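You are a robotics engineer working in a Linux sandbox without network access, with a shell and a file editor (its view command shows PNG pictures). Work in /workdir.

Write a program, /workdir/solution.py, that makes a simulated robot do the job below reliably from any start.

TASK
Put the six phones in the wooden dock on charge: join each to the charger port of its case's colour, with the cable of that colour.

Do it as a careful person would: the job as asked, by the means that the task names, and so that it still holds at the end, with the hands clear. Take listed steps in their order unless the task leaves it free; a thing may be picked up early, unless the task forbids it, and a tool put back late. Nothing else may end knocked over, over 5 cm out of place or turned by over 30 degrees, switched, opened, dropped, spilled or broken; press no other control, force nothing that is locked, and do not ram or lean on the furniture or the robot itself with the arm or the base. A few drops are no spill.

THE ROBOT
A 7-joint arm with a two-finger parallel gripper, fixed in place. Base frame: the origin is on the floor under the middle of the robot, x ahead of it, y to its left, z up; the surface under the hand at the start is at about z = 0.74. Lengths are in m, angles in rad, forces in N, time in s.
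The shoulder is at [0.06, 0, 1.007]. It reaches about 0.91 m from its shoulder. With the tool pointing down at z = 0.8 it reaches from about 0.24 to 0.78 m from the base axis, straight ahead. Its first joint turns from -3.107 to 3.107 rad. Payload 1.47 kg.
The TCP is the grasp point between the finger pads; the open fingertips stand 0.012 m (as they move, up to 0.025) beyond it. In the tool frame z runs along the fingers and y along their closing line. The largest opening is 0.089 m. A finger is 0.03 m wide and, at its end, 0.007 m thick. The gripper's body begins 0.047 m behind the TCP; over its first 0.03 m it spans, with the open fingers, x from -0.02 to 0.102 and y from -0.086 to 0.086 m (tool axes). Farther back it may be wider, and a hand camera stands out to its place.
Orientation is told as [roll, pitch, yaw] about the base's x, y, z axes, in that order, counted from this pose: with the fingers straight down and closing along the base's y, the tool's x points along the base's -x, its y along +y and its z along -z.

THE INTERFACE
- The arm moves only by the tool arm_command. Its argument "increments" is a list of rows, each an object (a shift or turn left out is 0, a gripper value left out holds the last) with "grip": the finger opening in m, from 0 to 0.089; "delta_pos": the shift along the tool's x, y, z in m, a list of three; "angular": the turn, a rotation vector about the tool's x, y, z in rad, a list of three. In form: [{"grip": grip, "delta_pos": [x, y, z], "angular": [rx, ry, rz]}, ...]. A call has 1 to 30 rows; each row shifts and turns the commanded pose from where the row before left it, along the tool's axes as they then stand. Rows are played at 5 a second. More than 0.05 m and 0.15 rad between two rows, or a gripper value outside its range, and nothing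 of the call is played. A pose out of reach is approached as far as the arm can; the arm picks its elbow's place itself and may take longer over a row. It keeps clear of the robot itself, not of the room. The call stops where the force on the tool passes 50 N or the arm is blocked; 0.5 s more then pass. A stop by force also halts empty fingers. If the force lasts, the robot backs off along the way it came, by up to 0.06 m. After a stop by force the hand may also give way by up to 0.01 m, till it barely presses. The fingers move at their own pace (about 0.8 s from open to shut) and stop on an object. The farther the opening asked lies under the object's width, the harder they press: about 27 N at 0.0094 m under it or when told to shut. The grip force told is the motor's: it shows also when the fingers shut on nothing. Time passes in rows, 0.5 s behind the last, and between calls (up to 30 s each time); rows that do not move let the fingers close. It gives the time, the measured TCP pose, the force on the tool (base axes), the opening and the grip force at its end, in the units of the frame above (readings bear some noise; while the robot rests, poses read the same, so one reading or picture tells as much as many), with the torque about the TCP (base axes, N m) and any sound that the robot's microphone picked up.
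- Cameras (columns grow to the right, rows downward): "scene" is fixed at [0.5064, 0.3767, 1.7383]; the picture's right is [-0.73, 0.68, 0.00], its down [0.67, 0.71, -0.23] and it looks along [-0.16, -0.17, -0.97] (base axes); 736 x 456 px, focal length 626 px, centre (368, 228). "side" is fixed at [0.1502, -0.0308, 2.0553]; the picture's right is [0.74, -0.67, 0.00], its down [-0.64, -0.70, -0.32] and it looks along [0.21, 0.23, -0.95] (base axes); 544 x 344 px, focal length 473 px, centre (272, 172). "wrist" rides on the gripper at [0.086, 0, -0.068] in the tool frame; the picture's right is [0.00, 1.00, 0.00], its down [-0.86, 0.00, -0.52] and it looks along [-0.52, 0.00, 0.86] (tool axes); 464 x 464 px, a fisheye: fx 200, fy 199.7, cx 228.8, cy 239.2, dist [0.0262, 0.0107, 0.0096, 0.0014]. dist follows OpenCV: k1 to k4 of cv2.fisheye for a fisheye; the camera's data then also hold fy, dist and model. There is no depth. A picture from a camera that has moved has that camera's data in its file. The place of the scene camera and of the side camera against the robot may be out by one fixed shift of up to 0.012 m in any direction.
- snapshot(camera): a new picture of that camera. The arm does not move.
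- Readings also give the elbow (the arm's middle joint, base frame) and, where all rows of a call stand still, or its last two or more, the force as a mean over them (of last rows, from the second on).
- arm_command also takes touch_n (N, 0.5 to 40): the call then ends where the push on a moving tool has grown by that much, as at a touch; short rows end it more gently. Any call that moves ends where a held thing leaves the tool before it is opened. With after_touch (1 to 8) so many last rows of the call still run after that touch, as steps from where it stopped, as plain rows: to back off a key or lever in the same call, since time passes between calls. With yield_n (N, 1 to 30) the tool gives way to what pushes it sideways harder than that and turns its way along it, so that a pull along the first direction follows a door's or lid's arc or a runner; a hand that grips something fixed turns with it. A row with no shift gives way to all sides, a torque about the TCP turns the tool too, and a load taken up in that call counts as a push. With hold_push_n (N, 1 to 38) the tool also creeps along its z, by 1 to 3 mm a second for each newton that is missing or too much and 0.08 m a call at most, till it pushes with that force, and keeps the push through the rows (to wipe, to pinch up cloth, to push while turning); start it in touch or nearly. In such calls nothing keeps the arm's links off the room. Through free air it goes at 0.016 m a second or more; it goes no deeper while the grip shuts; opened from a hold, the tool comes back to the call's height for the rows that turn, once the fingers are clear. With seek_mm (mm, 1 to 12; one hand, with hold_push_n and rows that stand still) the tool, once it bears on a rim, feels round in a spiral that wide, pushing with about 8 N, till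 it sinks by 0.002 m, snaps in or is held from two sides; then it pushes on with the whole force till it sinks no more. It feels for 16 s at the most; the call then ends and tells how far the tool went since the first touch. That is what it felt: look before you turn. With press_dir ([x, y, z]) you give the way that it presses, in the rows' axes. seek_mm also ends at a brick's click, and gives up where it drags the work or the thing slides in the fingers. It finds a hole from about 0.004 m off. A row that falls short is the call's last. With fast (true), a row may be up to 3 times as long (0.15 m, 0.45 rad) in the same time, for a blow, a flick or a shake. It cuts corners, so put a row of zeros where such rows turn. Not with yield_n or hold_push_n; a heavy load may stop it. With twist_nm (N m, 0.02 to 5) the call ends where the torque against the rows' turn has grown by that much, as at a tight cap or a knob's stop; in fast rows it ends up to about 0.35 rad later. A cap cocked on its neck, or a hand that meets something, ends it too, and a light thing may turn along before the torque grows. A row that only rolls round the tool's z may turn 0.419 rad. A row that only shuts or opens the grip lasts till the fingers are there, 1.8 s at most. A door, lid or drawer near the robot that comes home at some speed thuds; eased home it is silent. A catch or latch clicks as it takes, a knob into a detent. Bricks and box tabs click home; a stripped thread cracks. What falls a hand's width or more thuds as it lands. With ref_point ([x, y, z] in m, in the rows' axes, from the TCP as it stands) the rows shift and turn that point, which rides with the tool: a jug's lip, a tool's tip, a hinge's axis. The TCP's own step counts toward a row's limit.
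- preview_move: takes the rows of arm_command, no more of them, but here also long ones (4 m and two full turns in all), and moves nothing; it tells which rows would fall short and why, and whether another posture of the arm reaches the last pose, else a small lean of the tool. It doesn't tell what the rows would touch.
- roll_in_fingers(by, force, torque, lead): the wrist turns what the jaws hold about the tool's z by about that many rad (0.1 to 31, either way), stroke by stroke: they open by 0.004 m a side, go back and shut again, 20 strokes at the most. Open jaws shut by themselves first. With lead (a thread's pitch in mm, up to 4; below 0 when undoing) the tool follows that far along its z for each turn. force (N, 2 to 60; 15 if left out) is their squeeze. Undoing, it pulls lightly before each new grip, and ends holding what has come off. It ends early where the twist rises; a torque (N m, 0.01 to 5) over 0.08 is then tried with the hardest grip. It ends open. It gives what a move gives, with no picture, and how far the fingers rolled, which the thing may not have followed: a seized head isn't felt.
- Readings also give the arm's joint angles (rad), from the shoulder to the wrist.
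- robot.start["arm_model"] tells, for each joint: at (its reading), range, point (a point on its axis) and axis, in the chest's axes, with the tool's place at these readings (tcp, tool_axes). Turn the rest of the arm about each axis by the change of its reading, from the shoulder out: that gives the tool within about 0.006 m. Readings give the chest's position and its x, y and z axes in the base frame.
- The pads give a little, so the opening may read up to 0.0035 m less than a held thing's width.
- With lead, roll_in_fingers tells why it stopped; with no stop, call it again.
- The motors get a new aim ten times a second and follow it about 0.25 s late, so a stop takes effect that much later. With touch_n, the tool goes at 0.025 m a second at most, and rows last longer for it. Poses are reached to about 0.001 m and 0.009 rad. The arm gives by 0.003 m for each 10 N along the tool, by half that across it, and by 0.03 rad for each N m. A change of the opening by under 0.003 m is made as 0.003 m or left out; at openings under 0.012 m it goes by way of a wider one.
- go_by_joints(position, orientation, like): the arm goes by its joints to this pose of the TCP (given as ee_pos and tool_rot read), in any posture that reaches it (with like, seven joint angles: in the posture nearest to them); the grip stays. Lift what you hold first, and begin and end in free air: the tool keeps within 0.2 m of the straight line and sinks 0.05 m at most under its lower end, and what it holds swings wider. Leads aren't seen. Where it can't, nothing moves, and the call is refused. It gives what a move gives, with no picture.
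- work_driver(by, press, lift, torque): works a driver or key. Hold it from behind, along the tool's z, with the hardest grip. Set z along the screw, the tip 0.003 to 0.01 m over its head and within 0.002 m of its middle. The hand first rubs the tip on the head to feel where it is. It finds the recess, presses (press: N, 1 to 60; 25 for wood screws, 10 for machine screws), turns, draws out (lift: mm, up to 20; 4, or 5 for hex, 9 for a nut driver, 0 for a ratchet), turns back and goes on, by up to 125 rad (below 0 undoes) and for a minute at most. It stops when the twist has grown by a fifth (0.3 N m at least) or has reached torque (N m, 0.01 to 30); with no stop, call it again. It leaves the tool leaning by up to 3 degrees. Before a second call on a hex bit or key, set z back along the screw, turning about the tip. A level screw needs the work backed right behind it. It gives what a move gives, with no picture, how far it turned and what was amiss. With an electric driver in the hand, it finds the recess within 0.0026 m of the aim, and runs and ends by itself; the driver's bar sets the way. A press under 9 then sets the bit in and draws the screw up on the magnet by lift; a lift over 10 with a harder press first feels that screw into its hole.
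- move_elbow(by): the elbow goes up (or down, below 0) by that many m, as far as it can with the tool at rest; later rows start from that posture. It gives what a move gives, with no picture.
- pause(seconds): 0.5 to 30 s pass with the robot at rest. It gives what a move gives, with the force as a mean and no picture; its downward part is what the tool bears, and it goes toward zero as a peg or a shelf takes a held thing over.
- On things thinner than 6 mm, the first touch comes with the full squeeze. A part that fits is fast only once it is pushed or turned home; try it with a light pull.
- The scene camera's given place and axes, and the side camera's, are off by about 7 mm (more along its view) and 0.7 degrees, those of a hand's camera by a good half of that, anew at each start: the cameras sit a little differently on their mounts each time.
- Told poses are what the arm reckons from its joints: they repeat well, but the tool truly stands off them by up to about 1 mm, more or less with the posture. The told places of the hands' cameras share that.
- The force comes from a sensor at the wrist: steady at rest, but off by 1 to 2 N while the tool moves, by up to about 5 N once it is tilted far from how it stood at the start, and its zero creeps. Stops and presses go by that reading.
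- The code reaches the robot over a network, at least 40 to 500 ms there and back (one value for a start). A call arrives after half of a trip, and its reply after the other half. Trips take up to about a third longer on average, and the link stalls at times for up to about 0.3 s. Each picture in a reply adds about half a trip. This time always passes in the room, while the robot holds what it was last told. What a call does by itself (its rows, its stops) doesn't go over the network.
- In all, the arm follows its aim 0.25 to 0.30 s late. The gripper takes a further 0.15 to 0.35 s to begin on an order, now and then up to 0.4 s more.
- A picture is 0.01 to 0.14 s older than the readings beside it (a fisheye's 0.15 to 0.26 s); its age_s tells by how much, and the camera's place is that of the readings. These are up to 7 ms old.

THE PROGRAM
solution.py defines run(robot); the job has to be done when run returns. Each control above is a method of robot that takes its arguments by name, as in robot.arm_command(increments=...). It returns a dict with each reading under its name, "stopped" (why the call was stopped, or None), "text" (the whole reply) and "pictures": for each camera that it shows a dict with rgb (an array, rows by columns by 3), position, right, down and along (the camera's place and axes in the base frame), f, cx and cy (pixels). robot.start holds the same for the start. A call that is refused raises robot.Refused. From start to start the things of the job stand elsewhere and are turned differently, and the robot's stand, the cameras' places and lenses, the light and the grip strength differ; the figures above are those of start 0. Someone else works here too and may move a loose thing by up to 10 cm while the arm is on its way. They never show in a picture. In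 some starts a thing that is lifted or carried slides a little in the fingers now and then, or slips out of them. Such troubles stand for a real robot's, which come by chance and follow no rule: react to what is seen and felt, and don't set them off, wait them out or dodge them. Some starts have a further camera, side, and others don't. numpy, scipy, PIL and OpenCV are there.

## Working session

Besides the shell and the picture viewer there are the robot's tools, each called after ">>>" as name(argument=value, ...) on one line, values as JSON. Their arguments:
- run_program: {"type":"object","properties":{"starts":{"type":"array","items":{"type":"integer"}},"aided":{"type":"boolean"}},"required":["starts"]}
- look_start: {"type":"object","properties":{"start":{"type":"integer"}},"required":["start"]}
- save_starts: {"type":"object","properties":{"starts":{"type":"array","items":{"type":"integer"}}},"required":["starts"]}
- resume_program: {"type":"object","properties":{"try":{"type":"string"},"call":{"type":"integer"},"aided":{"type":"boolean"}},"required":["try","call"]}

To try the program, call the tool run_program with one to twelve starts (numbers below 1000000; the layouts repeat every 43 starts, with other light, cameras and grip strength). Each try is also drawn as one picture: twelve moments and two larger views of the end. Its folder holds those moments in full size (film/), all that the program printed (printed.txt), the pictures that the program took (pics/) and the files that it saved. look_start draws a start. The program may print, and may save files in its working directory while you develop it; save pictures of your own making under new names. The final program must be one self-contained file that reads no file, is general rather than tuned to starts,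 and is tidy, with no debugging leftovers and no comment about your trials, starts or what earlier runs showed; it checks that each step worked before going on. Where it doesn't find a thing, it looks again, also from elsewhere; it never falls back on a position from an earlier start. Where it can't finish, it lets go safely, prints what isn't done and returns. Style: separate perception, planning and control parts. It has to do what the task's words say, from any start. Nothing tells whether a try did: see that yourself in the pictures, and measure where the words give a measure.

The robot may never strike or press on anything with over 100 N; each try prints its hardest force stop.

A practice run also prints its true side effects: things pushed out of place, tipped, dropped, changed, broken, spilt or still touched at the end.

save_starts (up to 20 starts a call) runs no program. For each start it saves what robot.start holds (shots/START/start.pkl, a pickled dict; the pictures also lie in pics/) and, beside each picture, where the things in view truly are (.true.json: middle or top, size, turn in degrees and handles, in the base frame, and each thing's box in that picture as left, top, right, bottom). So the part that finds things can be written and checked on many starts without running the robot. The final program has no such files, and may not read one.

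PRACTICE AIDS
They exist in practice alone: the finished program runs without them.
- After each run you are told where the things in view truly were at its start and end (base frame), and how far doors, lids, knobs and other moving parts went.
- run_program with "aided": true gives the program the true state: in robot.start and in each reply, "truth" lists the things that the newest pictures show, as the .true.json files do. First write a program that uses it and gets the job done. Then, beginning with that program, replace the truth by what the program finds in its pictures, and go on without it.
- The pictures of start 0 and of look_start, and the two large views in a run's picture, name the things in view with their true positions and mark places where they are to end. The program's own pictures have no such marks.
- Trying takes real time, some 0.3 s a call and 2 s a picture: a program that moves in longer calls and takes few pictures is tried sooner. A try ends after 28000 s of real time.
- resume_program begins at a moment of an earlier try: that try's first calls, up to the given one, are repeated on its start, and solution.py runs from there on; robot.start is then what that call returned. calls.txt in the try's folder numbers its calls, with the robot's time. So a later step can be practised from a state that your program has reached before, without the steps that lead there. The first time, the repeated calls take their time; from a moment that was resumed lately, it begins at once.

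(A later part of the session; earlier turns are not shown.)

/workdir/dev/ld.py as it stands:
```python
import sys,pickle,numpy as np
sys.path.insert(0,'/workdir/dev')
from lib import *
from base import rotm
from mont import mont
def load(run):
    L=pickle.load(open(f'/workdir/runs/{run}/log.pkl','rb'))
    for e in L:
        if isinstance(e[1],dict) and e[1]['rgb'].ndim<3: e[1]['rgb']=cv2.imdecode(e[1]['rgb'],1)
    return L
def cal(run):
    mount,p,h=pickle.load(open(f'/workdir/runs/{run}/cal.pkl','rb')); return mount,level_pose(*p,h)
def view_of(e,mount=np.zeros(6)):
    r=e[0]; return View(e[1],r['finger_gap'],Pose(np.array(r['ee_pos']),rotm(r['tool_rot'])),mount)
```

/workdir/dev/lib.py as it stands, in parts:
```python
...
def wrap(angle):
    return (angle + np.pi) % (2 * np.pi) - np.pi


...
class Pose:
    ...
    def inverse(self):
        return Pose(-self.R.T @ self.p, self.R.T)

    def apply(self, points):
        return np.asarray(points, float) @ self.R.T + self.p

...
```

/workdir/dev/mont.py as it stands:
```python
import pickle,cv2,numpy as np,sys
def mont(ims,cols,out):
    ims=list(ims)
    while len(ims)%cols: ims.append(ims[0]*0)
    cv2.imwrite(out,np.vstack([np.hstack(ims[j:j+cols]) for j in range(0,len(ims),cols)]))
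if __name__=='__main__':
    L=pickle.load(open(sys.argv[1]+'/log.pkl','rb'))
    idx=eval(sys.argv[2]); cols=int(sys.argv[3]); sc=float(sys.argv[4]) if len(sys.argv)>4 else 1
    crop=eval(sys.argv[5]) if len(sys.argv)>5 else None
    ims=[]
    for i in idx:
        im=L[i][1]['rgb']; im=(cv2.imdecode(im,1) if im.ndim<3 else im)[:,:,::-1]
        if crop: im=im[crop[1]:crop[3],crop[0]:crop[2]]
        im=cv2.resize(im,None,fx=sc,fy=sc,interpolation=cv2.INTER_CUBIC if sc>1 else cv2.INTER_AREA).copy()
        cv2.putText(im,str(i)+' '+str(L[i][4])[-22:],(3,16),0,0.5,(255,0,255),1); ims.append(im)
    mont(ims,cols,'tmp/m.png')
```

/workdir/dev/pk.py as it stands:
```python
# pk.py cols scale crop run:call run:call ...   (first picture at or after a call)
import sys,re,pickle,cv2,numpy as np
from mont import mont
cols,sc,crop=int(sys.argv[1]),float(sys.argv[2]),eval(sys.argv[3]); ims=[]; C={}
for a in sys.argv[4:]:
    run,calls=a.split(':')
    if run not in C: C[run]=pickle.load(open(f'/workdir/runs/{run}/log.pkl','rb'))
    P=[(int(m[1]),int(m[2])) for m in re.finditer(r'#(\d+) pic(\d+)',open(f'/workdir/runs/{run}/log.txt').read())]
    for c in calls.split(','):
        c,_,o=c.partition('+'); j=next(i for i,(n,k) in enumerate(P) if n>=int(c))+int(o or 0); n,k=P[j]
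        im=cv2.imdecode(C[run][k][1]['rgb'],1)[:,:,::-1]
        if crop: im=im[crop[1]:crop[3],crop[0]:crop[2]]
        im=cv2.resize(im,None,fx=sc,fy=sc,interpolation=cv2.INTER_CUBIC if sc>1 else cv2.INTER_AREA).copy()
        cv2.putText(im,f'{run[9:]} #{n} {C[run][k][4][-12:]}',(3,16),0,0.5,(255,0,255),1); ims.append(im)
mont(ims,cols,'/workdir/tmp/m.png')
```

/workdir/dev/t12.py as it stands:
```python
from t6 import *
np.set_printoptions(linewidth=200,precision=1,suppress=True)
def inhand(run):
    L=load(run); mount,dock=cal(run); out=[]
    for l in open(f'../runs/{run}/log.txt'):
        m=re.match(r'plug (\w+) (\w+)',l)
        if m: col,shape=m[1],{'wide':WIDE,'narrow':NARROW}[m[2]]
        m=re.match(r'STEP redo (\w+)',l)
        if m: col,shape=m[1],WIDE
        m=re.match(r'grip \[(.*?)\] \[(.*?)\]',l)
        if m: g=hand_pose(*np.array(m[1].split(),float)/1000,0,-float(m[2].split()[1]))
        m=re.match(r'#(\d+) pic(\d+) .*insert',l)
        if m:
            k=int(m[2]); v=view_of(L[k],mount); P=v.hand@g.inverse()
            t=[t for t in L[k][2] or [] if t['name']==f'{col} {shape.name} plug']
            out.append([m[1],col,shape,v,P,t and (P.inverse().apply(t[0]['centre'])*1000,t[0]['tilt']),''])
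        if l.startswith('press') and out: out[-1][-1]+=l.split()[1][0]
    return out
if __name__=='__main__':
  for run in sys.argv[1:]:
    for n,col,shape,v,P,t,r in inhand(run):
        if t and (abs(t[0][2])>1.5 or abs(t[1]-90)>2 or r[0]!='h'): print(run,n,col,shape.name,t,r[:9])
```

View /workdir/tmp/m.png

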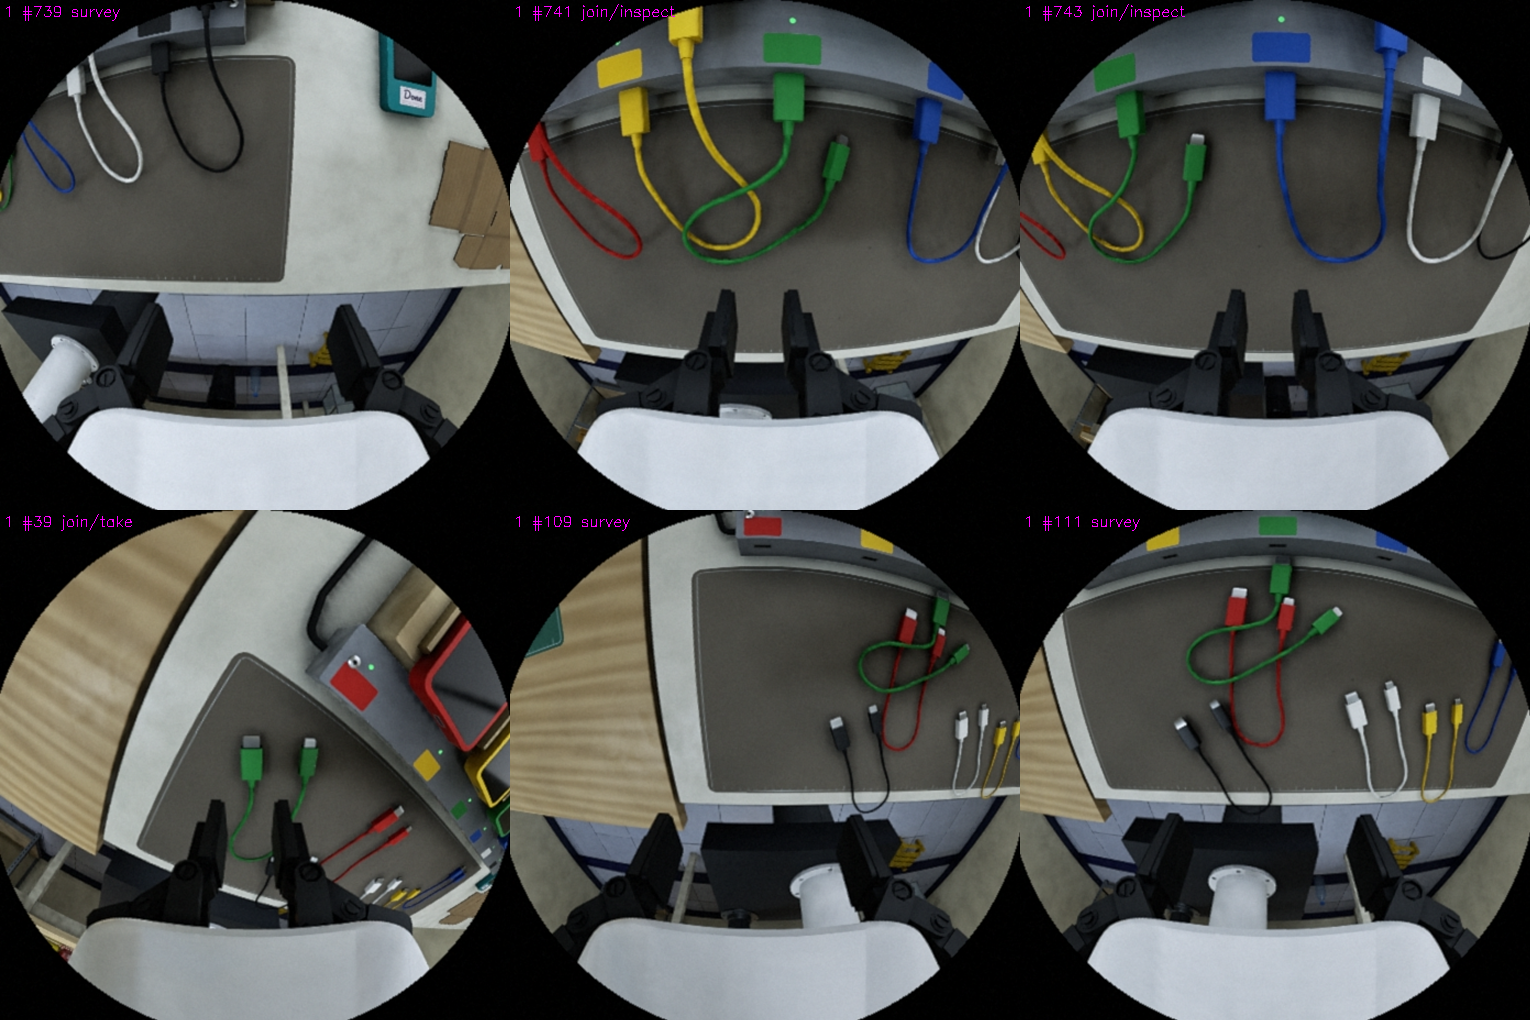

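```bash
cd /workdir/dev; cat > t17.py <<'EOF'
from ld import *
import re
run=sys.argv[1]; name=sys.argv[2]; L=load(run); mount,dock=cal(run)
P={int(m[2]):int(m[1]) for m in re.finditer(r'#(\d+) pic(\d+)',open(f'../runs/{run}/log.txt').read())}
last=None
for i,e in enumerate(L):
    for t in e[2] or []:
        if t['name']==name:
            k=((dock.inverse().apply(t['centre'])*1000).round().tolist(),round(float(np.degrees(wrap(np.radians(t['yaw']+90)-dock.heading)))),t['tilt'],t.get('size'))
            if k!=last: print(P[i],e[4][-20:],k)
            last=k
print(t)
EOF
python t17.py 017_start1 'green narrow plug' | tail -22;  python t17.py 017_start1 'green wide plug' | head -12; sed -n 44,126p ../runs/017_start1/log.txt | cut -c1-130
```

```text
54 join/plug_in/insert ([-62.0, -218.0, 5.0], -52, 86, [0.012, 0.008, 0.038])
109 survey ([-63.0, -224.0, 5.0], -46, 86, [0.012, 0.008, 0.038])
418 survey ([-64.0, -223.0, 5.0], -47, 86, [0.012, 0.008, 0.038])
451 survey ([-119.0, -264.0, 7.0], 1, 81, [0.012, 0.008, 0.038])
551 join/plug_in/insert ([-51.0, -202.0, 7.0], -11, 84, [0.012, 0.008, 0.038])
565 join/inspect ([-47.0, -213.0, 7.0], -18, 84, [0.012, 0.008, 0.038])
582 survey ([-47.0, -213.0, 7.0], -20, 83, [0.012, 0.008, 0.038])
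607 survey ([-47.0, -215.0, 7.0], -21, 83, [0.012, 0.008, 0.038])
635 join/plug_in/insert ([-46.0, -215.0, 7.0], -22, 81, [0.012, 0.008, 0.038])
648 join/inspect ([-46.0, -216.0, 7.0], -22, 81, [0.012, 0.008, 0.038])
664 join/plug_in/insert ([-46.0, -216.0, 7.0], -21, 83, [0.012, 0.008, 0.038])
702 redo/plug_in/insert ([-54.0, -203.0, 7.0], -8, 88, [0.012, 0.008, 0.038])
716 join/inspect ([-50.0, -215.0, 7.0], -13, 88, [0.012, 0.008, 0.038])
758 survey ([-50.0, -216.0, 7.0], -15, 87, [0.012, 0.008, 0.038])
781 redo/plug_in/insert ([-55.0, -202.0, 7.0], -8, 88, [0.012, 0.008, 0.038])
795 join/inspect ([-50.0, -215.0, 7.0], -14, 87, [0.012, 0.008, 0.038])
814 survey ([-50.0, -215.0, 7.0], -15, 87, [0.012, 0.008, 0.038])
864 redo/plug_in/insert ([-54.0, -203.0, 7.0], -10, 87, [0.012, 0.008, 0.038])
878 join/inspect ([-50.0, -215.0, 7.0], -14, 87, [0.012, 0.008, 0.038])
895 survey ([-50.0, -216.0, 7.0], -16, 86, [0.012, 0.008, 0.038])
920 survey ([-50.0, -217.0, 7.0], -17, 86, [0.012, 0.008, 0.038])
{'name': 'blue usb cable', 'centre': [0.455, -0.186, 0.768], 'corners': [[0.41, -0.179, 0.75], [0.418, -0.214, 0.76], [0.528, -0.195, 0.797], [0.496, -0.15, 0.762]], 'top_z': 0.797}
2 locate_dock ([-76.0, 11.0, 4.0], 34, 90, [0.016, 0.009, 0.044])
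54 join/plug_in/insert ([-24.0, -180.0, 15.0], 0, 127, [0.016, 0.009, 0.044])
109 survey ([-25.0, -184.0, 6.0], -6, 90, [0.016, 0.009, 0.044])
418 survey ([-25.0, -183.0, 5.0], -10, 90, [0.016, 0.009, 0.044])
451 survey ([-108.0, -204.0, 5.0], 40, 90, [0.016, 0.009, 0.044])
551 join/plug_in/insert ([-25.0, -181.0, 22.0], 0, 90, [0.016, 0.009, 0.044])
565 join/inspect ([-12.0, -181.0, 22.0], 0, 90, [0.016, 0.009, 0.044])
702 redo/plug_in/insert ([-25.0, -180.0, 22.0], 0, 90, [0.016, 0.009, 0.044])
716 join/inspect ([-12.0, -181.0, 22.0], 0, 89, [0.016, 0.009, 0.044])
781 redo/plug_in/insert ([-26.0, -181.0, 23.0], 0, 89, [0.016, 0.009, 0.044])
795 join/inspect ([-12.0, -181.0, 22.0], 0, 89, [0.016, 0.009, 0.044])
864 redo/plug_in/insert ([-26.0, -180.0, 22.0], 0, 89, [0.016, 0.009, 0.044])
#35 pic15 join/inspect
  fits [('wide', 0.05, 0.974), ('wide', 1.55, 0.776), ('narrow', 0.05, 0.83), ('narrow', 1.53, 0.679)]
plug green wide [-77.1  10.9   5. ] h 33 p 1 r 3 0.97
grip [-4.3  0.  21.3] [0. 0. 0.] [ 0.  0. -1.]
#36 join/take/rise n1 t59.2 p[-152.0, -38.5, 101.4] F[-0.1, -0.0, 0.2] g0.0265 j0.686 
#37 join/take n5 t60.8 p[-80.5, 8.9, 101.1] F[0.1, 0.0, 0.1] g0.0265 j0.731 
#38 join/take n3 t62.0 p[-80.8, 8.6, 86.1] F[0.1, 0.3, 0.1] g0.0265 j0.726 
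#39 pic16 join/take
#40 join/take/settle n3 t63.5 p[-80.5, 9.3, 56.1] F[-0.1, 0.1, 0.0] g0.0265 j0.693 
#41 join/take/settle n3 t64.7 p[-80.8, 8.4, 56.3] F[0.0, -0.1, -0.1] g0.0265 j0.695 
#42 join/take n5 t66.4 p[-80.6, 8.1, 34.1] F[0.3, 0.2, 0.1] g0.0265 j0.644 
#43 join/take n6 t68.2 p[-81.0, 8.2, 26.3] F[-0.1, 0.2, 0.2] g0.0265 j0.623 
#44 join/take/set_grip n1 t69.5 p[-81.0, 8.2, 26.3] F[0.1, 0.2, 0.1] g0.0159 j0.623 
grip force 28.3
#45 join/move_cable/carry n3 t70.7 p[-87.6, 7.9, 50.7] F[0.3, 0.1, -0.2] g0.0159 j0.691 
#46 join/move_cable/carry n16 t74.5 p[-75.1, 28.6, 356.7] F[0.3, 0.1, -0.3] g0.0159 j0.653 
#47 join/move_cable/carry n15 t78.2 p[-75.6, -185.1, 356.8] F[0.3, 0.4, -0.2] g0.0167 j0.393 
#48 join/move_cable/carry n18 t82.4 p[22.7, -185.0, 287.0] F[0.1, 0.2, -0.1] g0.0165 j0.471 
#49 join/move_cable/carry n5 t84.0 p[23.4, -185.0, 252.5] F[-0.1, 0.4, -0.1] g0.0165 j0.466 
#50 join/move_cable/carry n11 t86.9 p[-46.5, -180.2, 93.5] F[0.2, 0.2, -0.2] g0.0165 j0.428 
#51 join/plug_in/insert n3 t88.1 p[-39.4, -180.0, 47.2] F[2.2, 0.4, 5.5] g0.0165 j0.476 
#52 join/plug_in/insert/settle n5 t89.8 p[-31.7, -180.2, 44.9] F[-0.7, 0.1, 1.9] g0.0159 j0.464 
#53 join/plug_in/insert/settle n3 t91.0 p[-31.5, -180.2, 44.4] F[-0.6, 0.4, 2.5] g0.0159 j0.464 
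#54 pic17 join/plug_in/insert
#55 join/plug_in/insert/press n4 t92.7 p[-28.9, -180.2, 43.9] F[-0.6, 0.4, 1.8] g0.0159 j0.461 
#56 join/plug_in/insert/press n4 t94.1 p[-26.3, -180.0, 43.7] F[-1.0, 0.6, 2.1] g0.0159 j0.459 
#57 join/plug_in/insert/press n4 t95.6 p[-25.0, -180.0, 44.2] F[-2.2, 0.3, 1.0] g0.0159 j0.457 
#58 join/plug_in/insert/press n4 t97.0 p[-24.6, -179.7, 43.2] F[-7.0, 0.5, 3.5] g0.0159 j0.454 
#59 join/plug_in/insert/press n4 t98.4 p[-24.4, -179.7, 43.1] F[-11.3, 0.5, 5.5] g0.0159 j0.452 
#60 join/plug_in/insert/press n4 t99.9 p[-24.3, -179.8, 43.0] F[-15.0, 0.4, 5.3] g0.0159 j0.452 
press stopped 14.4 0.3
#61 join/plug_in/insert/press n4 t101.3 p[-24.8, -179.6, 43.7] F[-1.3, 0.1, 2.2] g0.0159 j0.452 
#62 join/plug_in/insert n2 t102.3 p[-29.0, -179.8, 44.0] F[1.5, 0.4, 2.0] g0.0159 j0.454 
#63 join/plug_in/insert/settle n3 t103.6 p[-32.1, -179.8, 45.2] F[-0.1, 0.2, 1.0] g0.0159 j0.459 
#64 join/plug_in/insert/settle n3 t104.8 p[-31.0, -180.2, 45.4] F[-0.1, 0.1, 0.8] g0.0159 j0.457 
#65 join/plug_in/insert/press n4 t106.2 p[-28.6, -180.3, 45.7] F[-0.1, 0.3, 0.5] g0.0159 j0.456 
#66 join/plug_in/insert/press n4 t107.7 p[-25.9, -180.1, 46.1] F[0.3, 0.1, 0.2] g0.0159 j0.456 
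#67 join/plug_in/insert/press n4 t109.1 p[-24.9, -179.8, 45.0] F[-2.8, -0.2, 0.8] g0.0159 j0.452 
#68 join/plug_in/insert/press n4 t110.6 p[-24.7, -179.8, 44.7] F[-5.4, -0.0, 0.9] g0.0159 j0.45 
#69 join/plug_in/insert/press n4 t112.0 p[-24.3, -180.1, 44.0] F[-9.4, 0.1, 2.1] g0.0159 j0.447 
#70 join/plug_in/insert/press n4 t113.4 p[-24.1, -180.0, 43.3] F[-13.4, -0.1, 2.7] g0.0159 j0.445 
press stopped 13.3 0.8
#71 join/plug_in/insert/press n4 t114.9 p[-24.4, -180.3, 44.3] F[-1.6, -0.2, 2.2] g0.0159 j0.443 
#72 join/plug_in/insert n2 t115.9 p[-28.6, -180.2, 44.2] F[0.9, 0.3, 1.7] g0.0159 j0.445 
#73 join/plug_in/insert/settle n4 t117.3 p[-31.2, -180.2, 47.9] F[0.3, 0.1, -0.4] g0.0159 j0.452 
#74 join/plug_in/insert/press n4 t118.8 p[-28.5, -180.0, 48.0] F[0.6, 0.2, -0.1] g0.0159 j0.45 
#75 join/plug_in/insert/press n4 t120.2 p[-26.1, -179.9, 48.1] F[0.2, 0.2, -0.2] g0.0159 j0.45 
#76 join/plug_in/insert/press n4 t121.7 p[-24.8, -179.7, 47.7] F[-2.5, 0.5, -0.1] g0.0159 j0.449 
#77 join/plug_in/insert/press n4 t123.1 p[-24.7, -179.8, 47.6] F[-7.0, 0.8, 2.9] g0.0159 j0.447 
#78 join/plug_in/insert/press n4 t124.5 p[-24.2, -179.9, 46.9] F[-9.7, 0.8, 2.9] g0.0159 j0.445 
#79 join/plug_in/insert/press n4 t126.0 p[-23.5, -180.1, 46.4] F[-14.8, -0.6, 4.2] g0.0159 j0.445 
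#80 join/plug_in/insert/press n4 t127.4 p[-23.1, -180.2, 46.3] F[-17.4, 0.7, 3.9] g0.0159 j0.445 
#81 join/plug_in/insert/press n4 t128.9 p[-22.8, -179.9, 46.3] F[-19.9, 0.7, 3.7] g0.0159 j0.443 
#82 join/plug_in/insert/press n4 t130.3 p[-21.3, -180.0, 46.6] F[-21.9, -0.3, 2.6] g0.0159 j0.442 
#83 join/plug_in/insert/press n4 t131.7 p[-20.2, -180.0, 46.4] F[-23.1, 0.2, 1.7] g0.0159 j0.442 
#84 join/plug_in/insert/press n4 t133.2 p[-18.1, -179.8, 46.4] F[-24.1, -0.9, 2.5] g0.0159 j0.438 
press inside 24.4 6.7
#85 join/plug_in/insert/press n5 t134.8 p[-18.3, -179.4, 46.9] F[-0.8, -0.1, 1.7] g0.0159 j0.436 
#86 join/plug_in/set_grip n1 t136.5 p[-18.4, -179.3, 46.4] F[-0.1, 0.2, 0.0] g0.024 j0.436 
#87 join/plug_in/shove/settle n7 t138.6 p[-56.0, -179.8, 44.5] F[0.1, 0.3, 0.0] g0.024 j0.454 
#88 join/plug_in/shove/set_grip n1 t139.8 p[-55.9, -179.8, 44.5] F[0.1, 0.3, -0.1] g0.0081 j0.454 
#89 join/plug_in/shove n2 t140.8 p[-55.9, -179.8, 44.5] F[0.3, 0.3, -0.1] g0.0081 j0.454 
#90 join/plug_in/shove/press n4 t142.3 p[-53.7, -179.5, 44.6] F[0.1, 0.0, 0.0] g0.0081 j0.452 
#91 join/plug_in/shove/press n4 t143.7 p[-51.1, -179.2, 44.6] F[0.3, 0.3, 0.2] g0.0081 j0.45 
#92 join/plug_in/shove/press n4 t145.2 p[-48.2, -179.5, 44.5] F[-0.0, 0.3, -0.1] g0.0081 j0.447 
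#93 join/plug_in/shove/press n4 t146.6 p[-45.6, -179.2, 44.4] F[0.1, 0.1, 0.1] g0.0081 j0.447 
#94 join/plug_in/shove/press n4 t148.0 p[-43.2, -179.3, 44.7] F[-0.1, 0.3, 0.1] g0.0081 j0.445 
#95 join/plug_in/shove/press n4 t149.5 p[-40.8, -179.1, 44.6] F[-0.0, 0.1, 0.0] g0.0081 j0.443 
#96 join/plug_in/shove/press n4 t150.9 p[-38.3, -179.2, 44.8] F[0.2, 0.0, 0.2] g0.0081 j0.442 
#97 join/plug_in/shove/press n4 t152.3 p[-36.2, -179.1, 44.8] F[0.2, 0.5, 0.1] g0.0081 j0.44 
#98 join/plug_in/shove/press n4 t153.8 p[-32.8, -179.4, 44.7] F[0.1, 0.3, 0.3] g0.0081 j0.436 
#99 join/plug_in/shove/press n4 t155.2 p[-30.4, -179.4, 44.7] F[0.1, 0.2, 0.0] g0.0081 j0.435 
#100 join/plug_in/shove/press n4 t156.7 p[-28.1, -179.2, 45.0] F[0.4, 0.3, 0.1] g0.0081 j0.435 
press free -0.1 0.0
#101 join/plug_in/shove/press n2 t157.7 p[-28.1, -179.2, 45.0] F[0.3, 0.0, 0.1] g0.0081 j0.435 
shove free 13.9
#102 join/plug_in/shove n2 t158.7 p[-32.2, -178.7, 44.6] F[0.4, 0.2, 0.1] g0.0081 j0.436 
#103 join/plug_in/shove/let_go/set_grip n1 t159.9 p[-32.1, -178.7, 44.7] F[0.4, 0.0, 0.1] g0.0181 j0.436 
#104 plug_in/shove/let_go/rise n3 t161.2 p[-31.9, -178.9, 65.2] F[0.2, 0.3, 0.1] g0.0181 j0.454 
#105 plug_in/shove/let_go/rise n1 t162.0 p[-32.0, -178.1, 110.0] F[0.1, 0.1, -0.2] g0.0181 j0.475 
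#106 survey n6 t164.6 p[-179.9, 0.1, 149.7] F[0.4, 0.2, -0.2] g0.0888 j0.665 
#107 survey/unfold n0 t165.5 p[-179.2, -0.3, 150.6] F[0.3, 0.2, 0.2] g0.0888 j0.719 
#108 survey n4 t167.0 p[-179.3, -0.3, 150.6] F[0.2, 0.4, 0.2] g0.0888 j0.717 
```

```bash
cd /workdir/dev; python t12.py 017_start0 017_start1 017_start2 017_start4 017_start6 017_start8 017_start9 017_start11 017_start12 017_start13 017_start14 016_start1 016_start4 016_start5 016_start6 016_start8 016_start9 2>&1 | tail -50
```

```text
017_start0 335 white narrow (array([ 0.2,  0.4, -0.6]), 90) sh
017_start0 489 black narrow (array([0.6, 0.4, 0. ]), 90) ssssssshs
017_start0 768 green wide (array([ 1.8,  0. , -2. ]), 92) h
017_start1 54 green wide (array([ 3.3,  0.5, -8.1]), 127) ssif
017_start1 312 black wide (array([ 1.3, -0.3,  0. ]), 95) h
017_start6 194 white wide (array([ 0.4, -0.9, -0.8]), 95) h
017_start6 222 white narrow (array([ 0.2, -0.1, -1.8]), 94) h
017_start6 366 black narrow (array([-0.6, -0.4, -2.5]), 97) h
017_start8 85 black narrow (array([-1.9,  0.1,  0.2]), 90) sssssssh
017_start8 433 white narrow (array([-2.8, -0. ,  0.8]), 90) sh
017_start9 229 red narrow (array([-1.3, -0.1,  0.8]), 89) sh
017_start12 52 yellow wide (array([ 1.4,  0. , -0.5]), 94) h
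017_start12 421 white narrow (array([-1. , -0.1,  0.1]), 92) shsisii
017_start13 190 red wide (array([ 0.9, -0.3, -0.9]), 98) h
017_start13 479 green wide (array([ 0.8, -0. ,  1.2]), 87) h
017_start13 510 green narrow (array([-0.2,  0. , -0.4]), 93) hssis
017_start14 52 black wide (array([ 1. ,  0.4, -0.5]), 94) h
017_start14 83 black narrow (array([-0.2, -0.3,  0.3]), 90) sssssssh
017_start14 188 red wide (array([ 0.8,  0.5, -0.5]), 93) h
Traceback (most recent call last):
  File "/workdir/dev/t12.py", line 21, in <module>
    for n,col,shape,v,P,t,r in inhand(run):
                               ~~~~~~^^^^^
  File "/workdir/dev/t12.py", line 4, in inhand
    L=load(run); mount,dock=cal(run); out=[]
                            ~~~^^^^^
  File "/workdir/dev/ld.py", line 12, in cal
    mount,p,h=pickle.load(open(f'/workdir/runs/{run}/cal.pkl','rb')); return mount,level_pose(*p,h)
                          ~~~~^^^^^^^^^^^^^^^^^^^^^^^^^^^^^^^^^^^^^
FileNotFoundError: [Errno 2] No such file or directory: '/workdir/runs/016_start9/cal.pkl'
```

```bash
cd /workdir/dev; python pk.py 6 2.5 '(180,235,280,355)' 017_start1:54,312,170,241 017_start13:190,479,510,85 017_start6:194,222,366,294 017_start14:52,83,188,219 017_start8:85,433
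```

```text
(no output)
```

View /workdir/tmp/m.png

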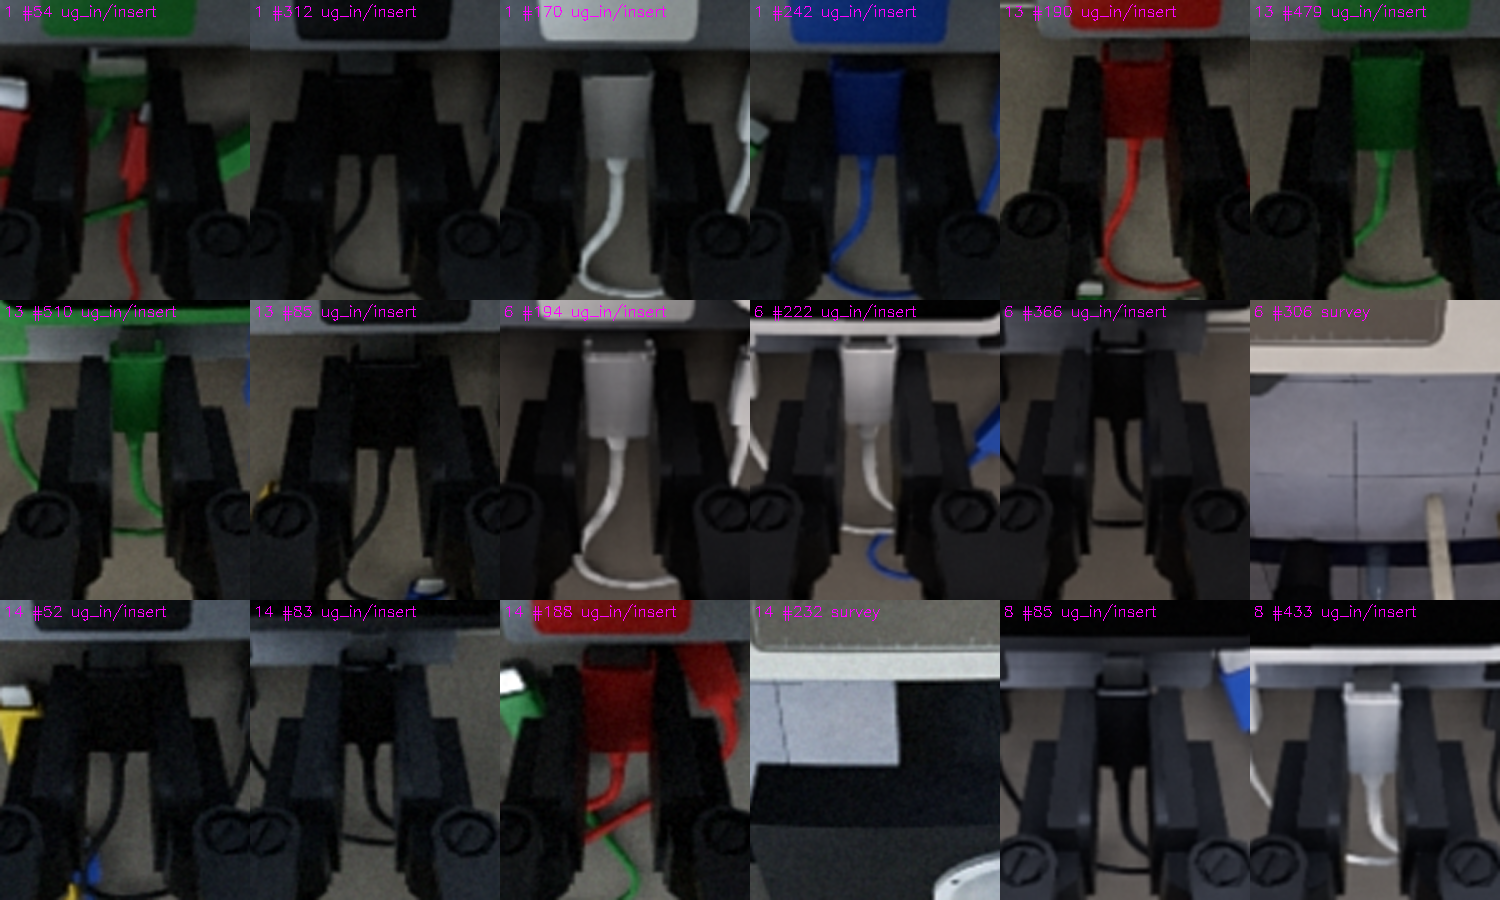

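```bash
cd /workdir; grep -B6 -A2 'left the tool' runs/009_start1/log.txt runs/013_start7/log.txt | cut -c1-260; for r in runs/01[2-7]*; do echo $r $(grep -c 'carry\|move_cable' $r/log.txt) $(awk '/carry|bring_round|lift/ {match($0,/ g0\.[0-9]+/); g=substr($0,RSTART+2,RLENGTH-2); if (g+0>0.0163 || (g+0<0.0155 && g+0>0.0128) || g+0<0.012) printf "%s:%s ",$1,g}' $r/log.txt); done
```

```text
runs/009_start1/log.txt-grip0.028 t68.7 p[0.5122, -0.2386, 0.783] r[0.0, -0.002, -3.14] F[0.4, -0.3, 0.0] g0.0281 gf0.1  ['mean force: [-0.28, -0.95, 0.0]']
runs/009_start1/log.txt-move[ 0.5122 -0.2386  0.833 ] t70.2 p[0.5122, -0.237, 0.8334] r[0.002, -0.002, -3.14] F[0.1, -0.2, 0.2] g0.0281 gf0.1  
runs/009_start1/log.txt-TRUE released [([0.517, -0.24, 0.762], 0.0, 90, [0.757, 0.767]), ([0.475, -0.311, 0.745], -17.0, 85, [0.739, 0.751])]
runs/009_start1/log.txt-move[ 0.4702 -0.3095  0.8   ] t72.0 p[0.4713, -0.3083, 0.8001] r[-0.005, 0.009, 2.848] F[0.3, 0.2, 0.2] g0.0281 gf0.0  
runs/009_start1/log.txt-move[ 0.4702 -0.3095  0.766 ] t73.5 p[0.4703, -0.3131, 0.7717] r[0.009, 0.009, 2.843] F[-5.8, -2.2, 13.6] g0.0297 gf3.4  
runs/009_start1/log.txt-grip0.0 t74.9 p[0.4727, -0.3085, 0.7722] r[0.002, 0.012, 2.852] F[-4.1, 1.9, 14.8] g0.0 gf22.1  ['mean force: [-5.25, 0.03, 15.37]']
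runs/009_start1/log.txt:move[ 0.4702 -0.3095  0.815 ] t76.2 p[0.4713, -0.3085, 0.7963] r[-0.002, 0.012, 2.852] F[0.1, -0.1, -0.2] g0.0 gf22.6 stopped in row 3: the held thing left the tool; the commanded pose is now the measured one ['stopped in row 3: the hel
runs/009_start1/log.txt-move[ 0.52   -0.2844  0.815 ] t77.6 p[0.5195, -0.2848, 0.8156] r[0.001, 0.002, -3.14] F[0.0, -0.2, -0.1] g0.0 gf22.6  
runs/009_start1/log.txt-move[ 0.535  -0.2844  0.809 ] t79.3 p[0.5345, -0.2846, 0.8088] r[0.0, 0.002, -3.14] F[0.3, 0.1, -0.2] g0.0 gf22.9  
--
runs/013_start7/log.txt-#316 pic83 join_charger/take
runs/013_start7/log.txt-#317 join_charger/take n1 t490.6 p[-85.2, -189.7, 37.2] F[-0.1, -0.8, -0.2] g0.0256 
runs/013_start7/log.txt-#318 join_charger/take n8 t492.8 p[-85.5, -189.8, 25.5] F[0.0, -0.6, 0.1] g0.0256 
runs/013_start7/log.txt-#319 join_charger/take/set_grip n1 t494.0 p[-85.5, -189.8, 25.5] F[0.0, -0.6, -0.1] g0.016 
runs/013_start7/log.txt-#320 pic84 join_charger/take
runs/013_start7/log.txt-#321 join_charger/carry n3 t495.4 p[-85.5, -189.2, 50.9] F[0.0, -0.7, -0.3] g0.016 
runs/013_start7/log.txt:#322 join_charger/carry n12 t497.5 p[-52.7, -182.8, 249.6] F[0.0, -0.6, -0.1] g0.0 ['heard: thud', 'stopped in row 9: the held thing left the tool; the commanded pose is now the measured one']
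runs/013_start7/log.txt-#323 join_charger/let_go/set_grip n1 t498.9 p[-52.9, -183.1, 249.7] F[0.0, -0.6, -0.3] g0.024 
runs/013_start7/log.txt-#324 join_charger/let_go/rise n3 t500.2 p[-52.9, -182.7, 269.2] F[0.0, -0.7, -0.3] g0.024 
runs/012_start10 0
runs/012_start3 0
runs/012_start4 0
runs/012_start5 0
runs/012_start6 0
runs/012_start7 0
runs/012_start8 0
runs/012_start9 0
runs/013_start7 83 #322:0.0
runs/014_start7 0
runs/015_start10 35
runs/015_start3 56
runs/015_start5 30
runs/016_start1 0
runs/016_start4 5
runs/016_start5 0
runs/016_start6 0
runs/016_start8 0
runs/016_start9 0
runs/017_start0 84
runs/017_start1 88 #47:0.0167 #48:0.0165 #49:0.0165 #50:0.0165 #541:0.0167 #542:0.0167 #543:0.0167 #544:0.0167 #545:0.0167 #546:0.0167
runs/017_start11 54
runs/017_start12 52
runs/017_start13 60
runs/017_start14 54
runs/017_start15 0
runs/017_start2 66
runs/017_start4 54
runs/017_start6 48
runs/017_start8 48
runs/017_start9 48
```

```bash
cd /workdir/dev; grep -A12 '^#450' ../runs/017_start12/log.txt | tail -8 | cut -c1-200;  sed -n '/^#454/,/^#462/p' ../runs/017_start12/log.txt | cut -c1-140; python pk.py 3 1.1 None 017_start12:451+0,451+1,451+2,533+0,533+1,533+2
```

```text
#453 join/inspect n6 t723.6 p[-150.6, -577.5, 85.1] F[-0.2, -0.1, 0.4] g0.0256 j0.049 
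#454 pic89 join/inspect
  fits [('wide', 0.24, 0.907), ('wide', 1.29, 0.836), ('narrow', 0.05, 0.818), ('narrow', 1.34, 0.747)]
plug blue wide [ -74.6 -527.6    5.3] h -0 p 1 r 13 0.91
grip [-4.3  0.  21.3] [0. 0. 0.] [ 0.  0. -1.]
#455 join/take/rise n1 t725.9 p[-150.1, -577.3, 100.4] F[0.2, -0.1, 0.2] g0.0256 j0.051 
#456 join/take n2 t728.0 p[-79.8, -528.5, 100.2] F[0.1, -0.4, 0.5] g0.0256 j0.073 
#457 join/take n3 t730.2 p[-79.4, -528.0, 85.5] F[-0.1, -0.4, 0.6] g0.0256 j0.073 
#454 pic89 join/inspect
  fits [('wide', 0.24, 0.907), ('wide', 1.29, 0.836), ('narrow', 0.05, 0.818), ('narrow', 1.34, 0.747)]
plug blue wide [ -74.6 -527.6    5.3] h -0 p 1 r 13 0.91
grip [-4.3  0.  21.3] [0. 0. 0.] [ 0.  0. -1.]
#455 join/take/rise n1 t725.9 p[-150.1, -577.3, 100.4] F[0.2, -0.1, 0.2] g0.0256 j0.051 
#456 join/take n2 t728.0 p[-79.8, -528.5, 100.2] F[0.1, -0.4, 0.5] g0.0256 j0.073 
#457 join/take n3 t730.2 p[-79.4, -528.0, 85.5] F[-0.1, -0.4, 0.6] g0.0256 j0.073 
#458 pic90 join/take
#459 join/take/settle n3 t732.0 p[-79.7, -527.7, 55.4] F[-0.1, -0.3, 0.6] g0.0256 j0.072 
#460 join/take/settle n3 t733.4 p[-78.3, -527.7, 56.1] F[-0.2, -0.2, 0.6] g0.0256 j0.07 
#461 join/take n5 t735.2 p[-77.7, -527.8, 34.6] F[0.2, -0.4, 1.1] g0.0256 j0.068 
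#462 join/take n6 t737.2 p[-77.6, -528.1, 28.7] F[0.5, 0.5, 4.3] g0.026 j0.07 
```

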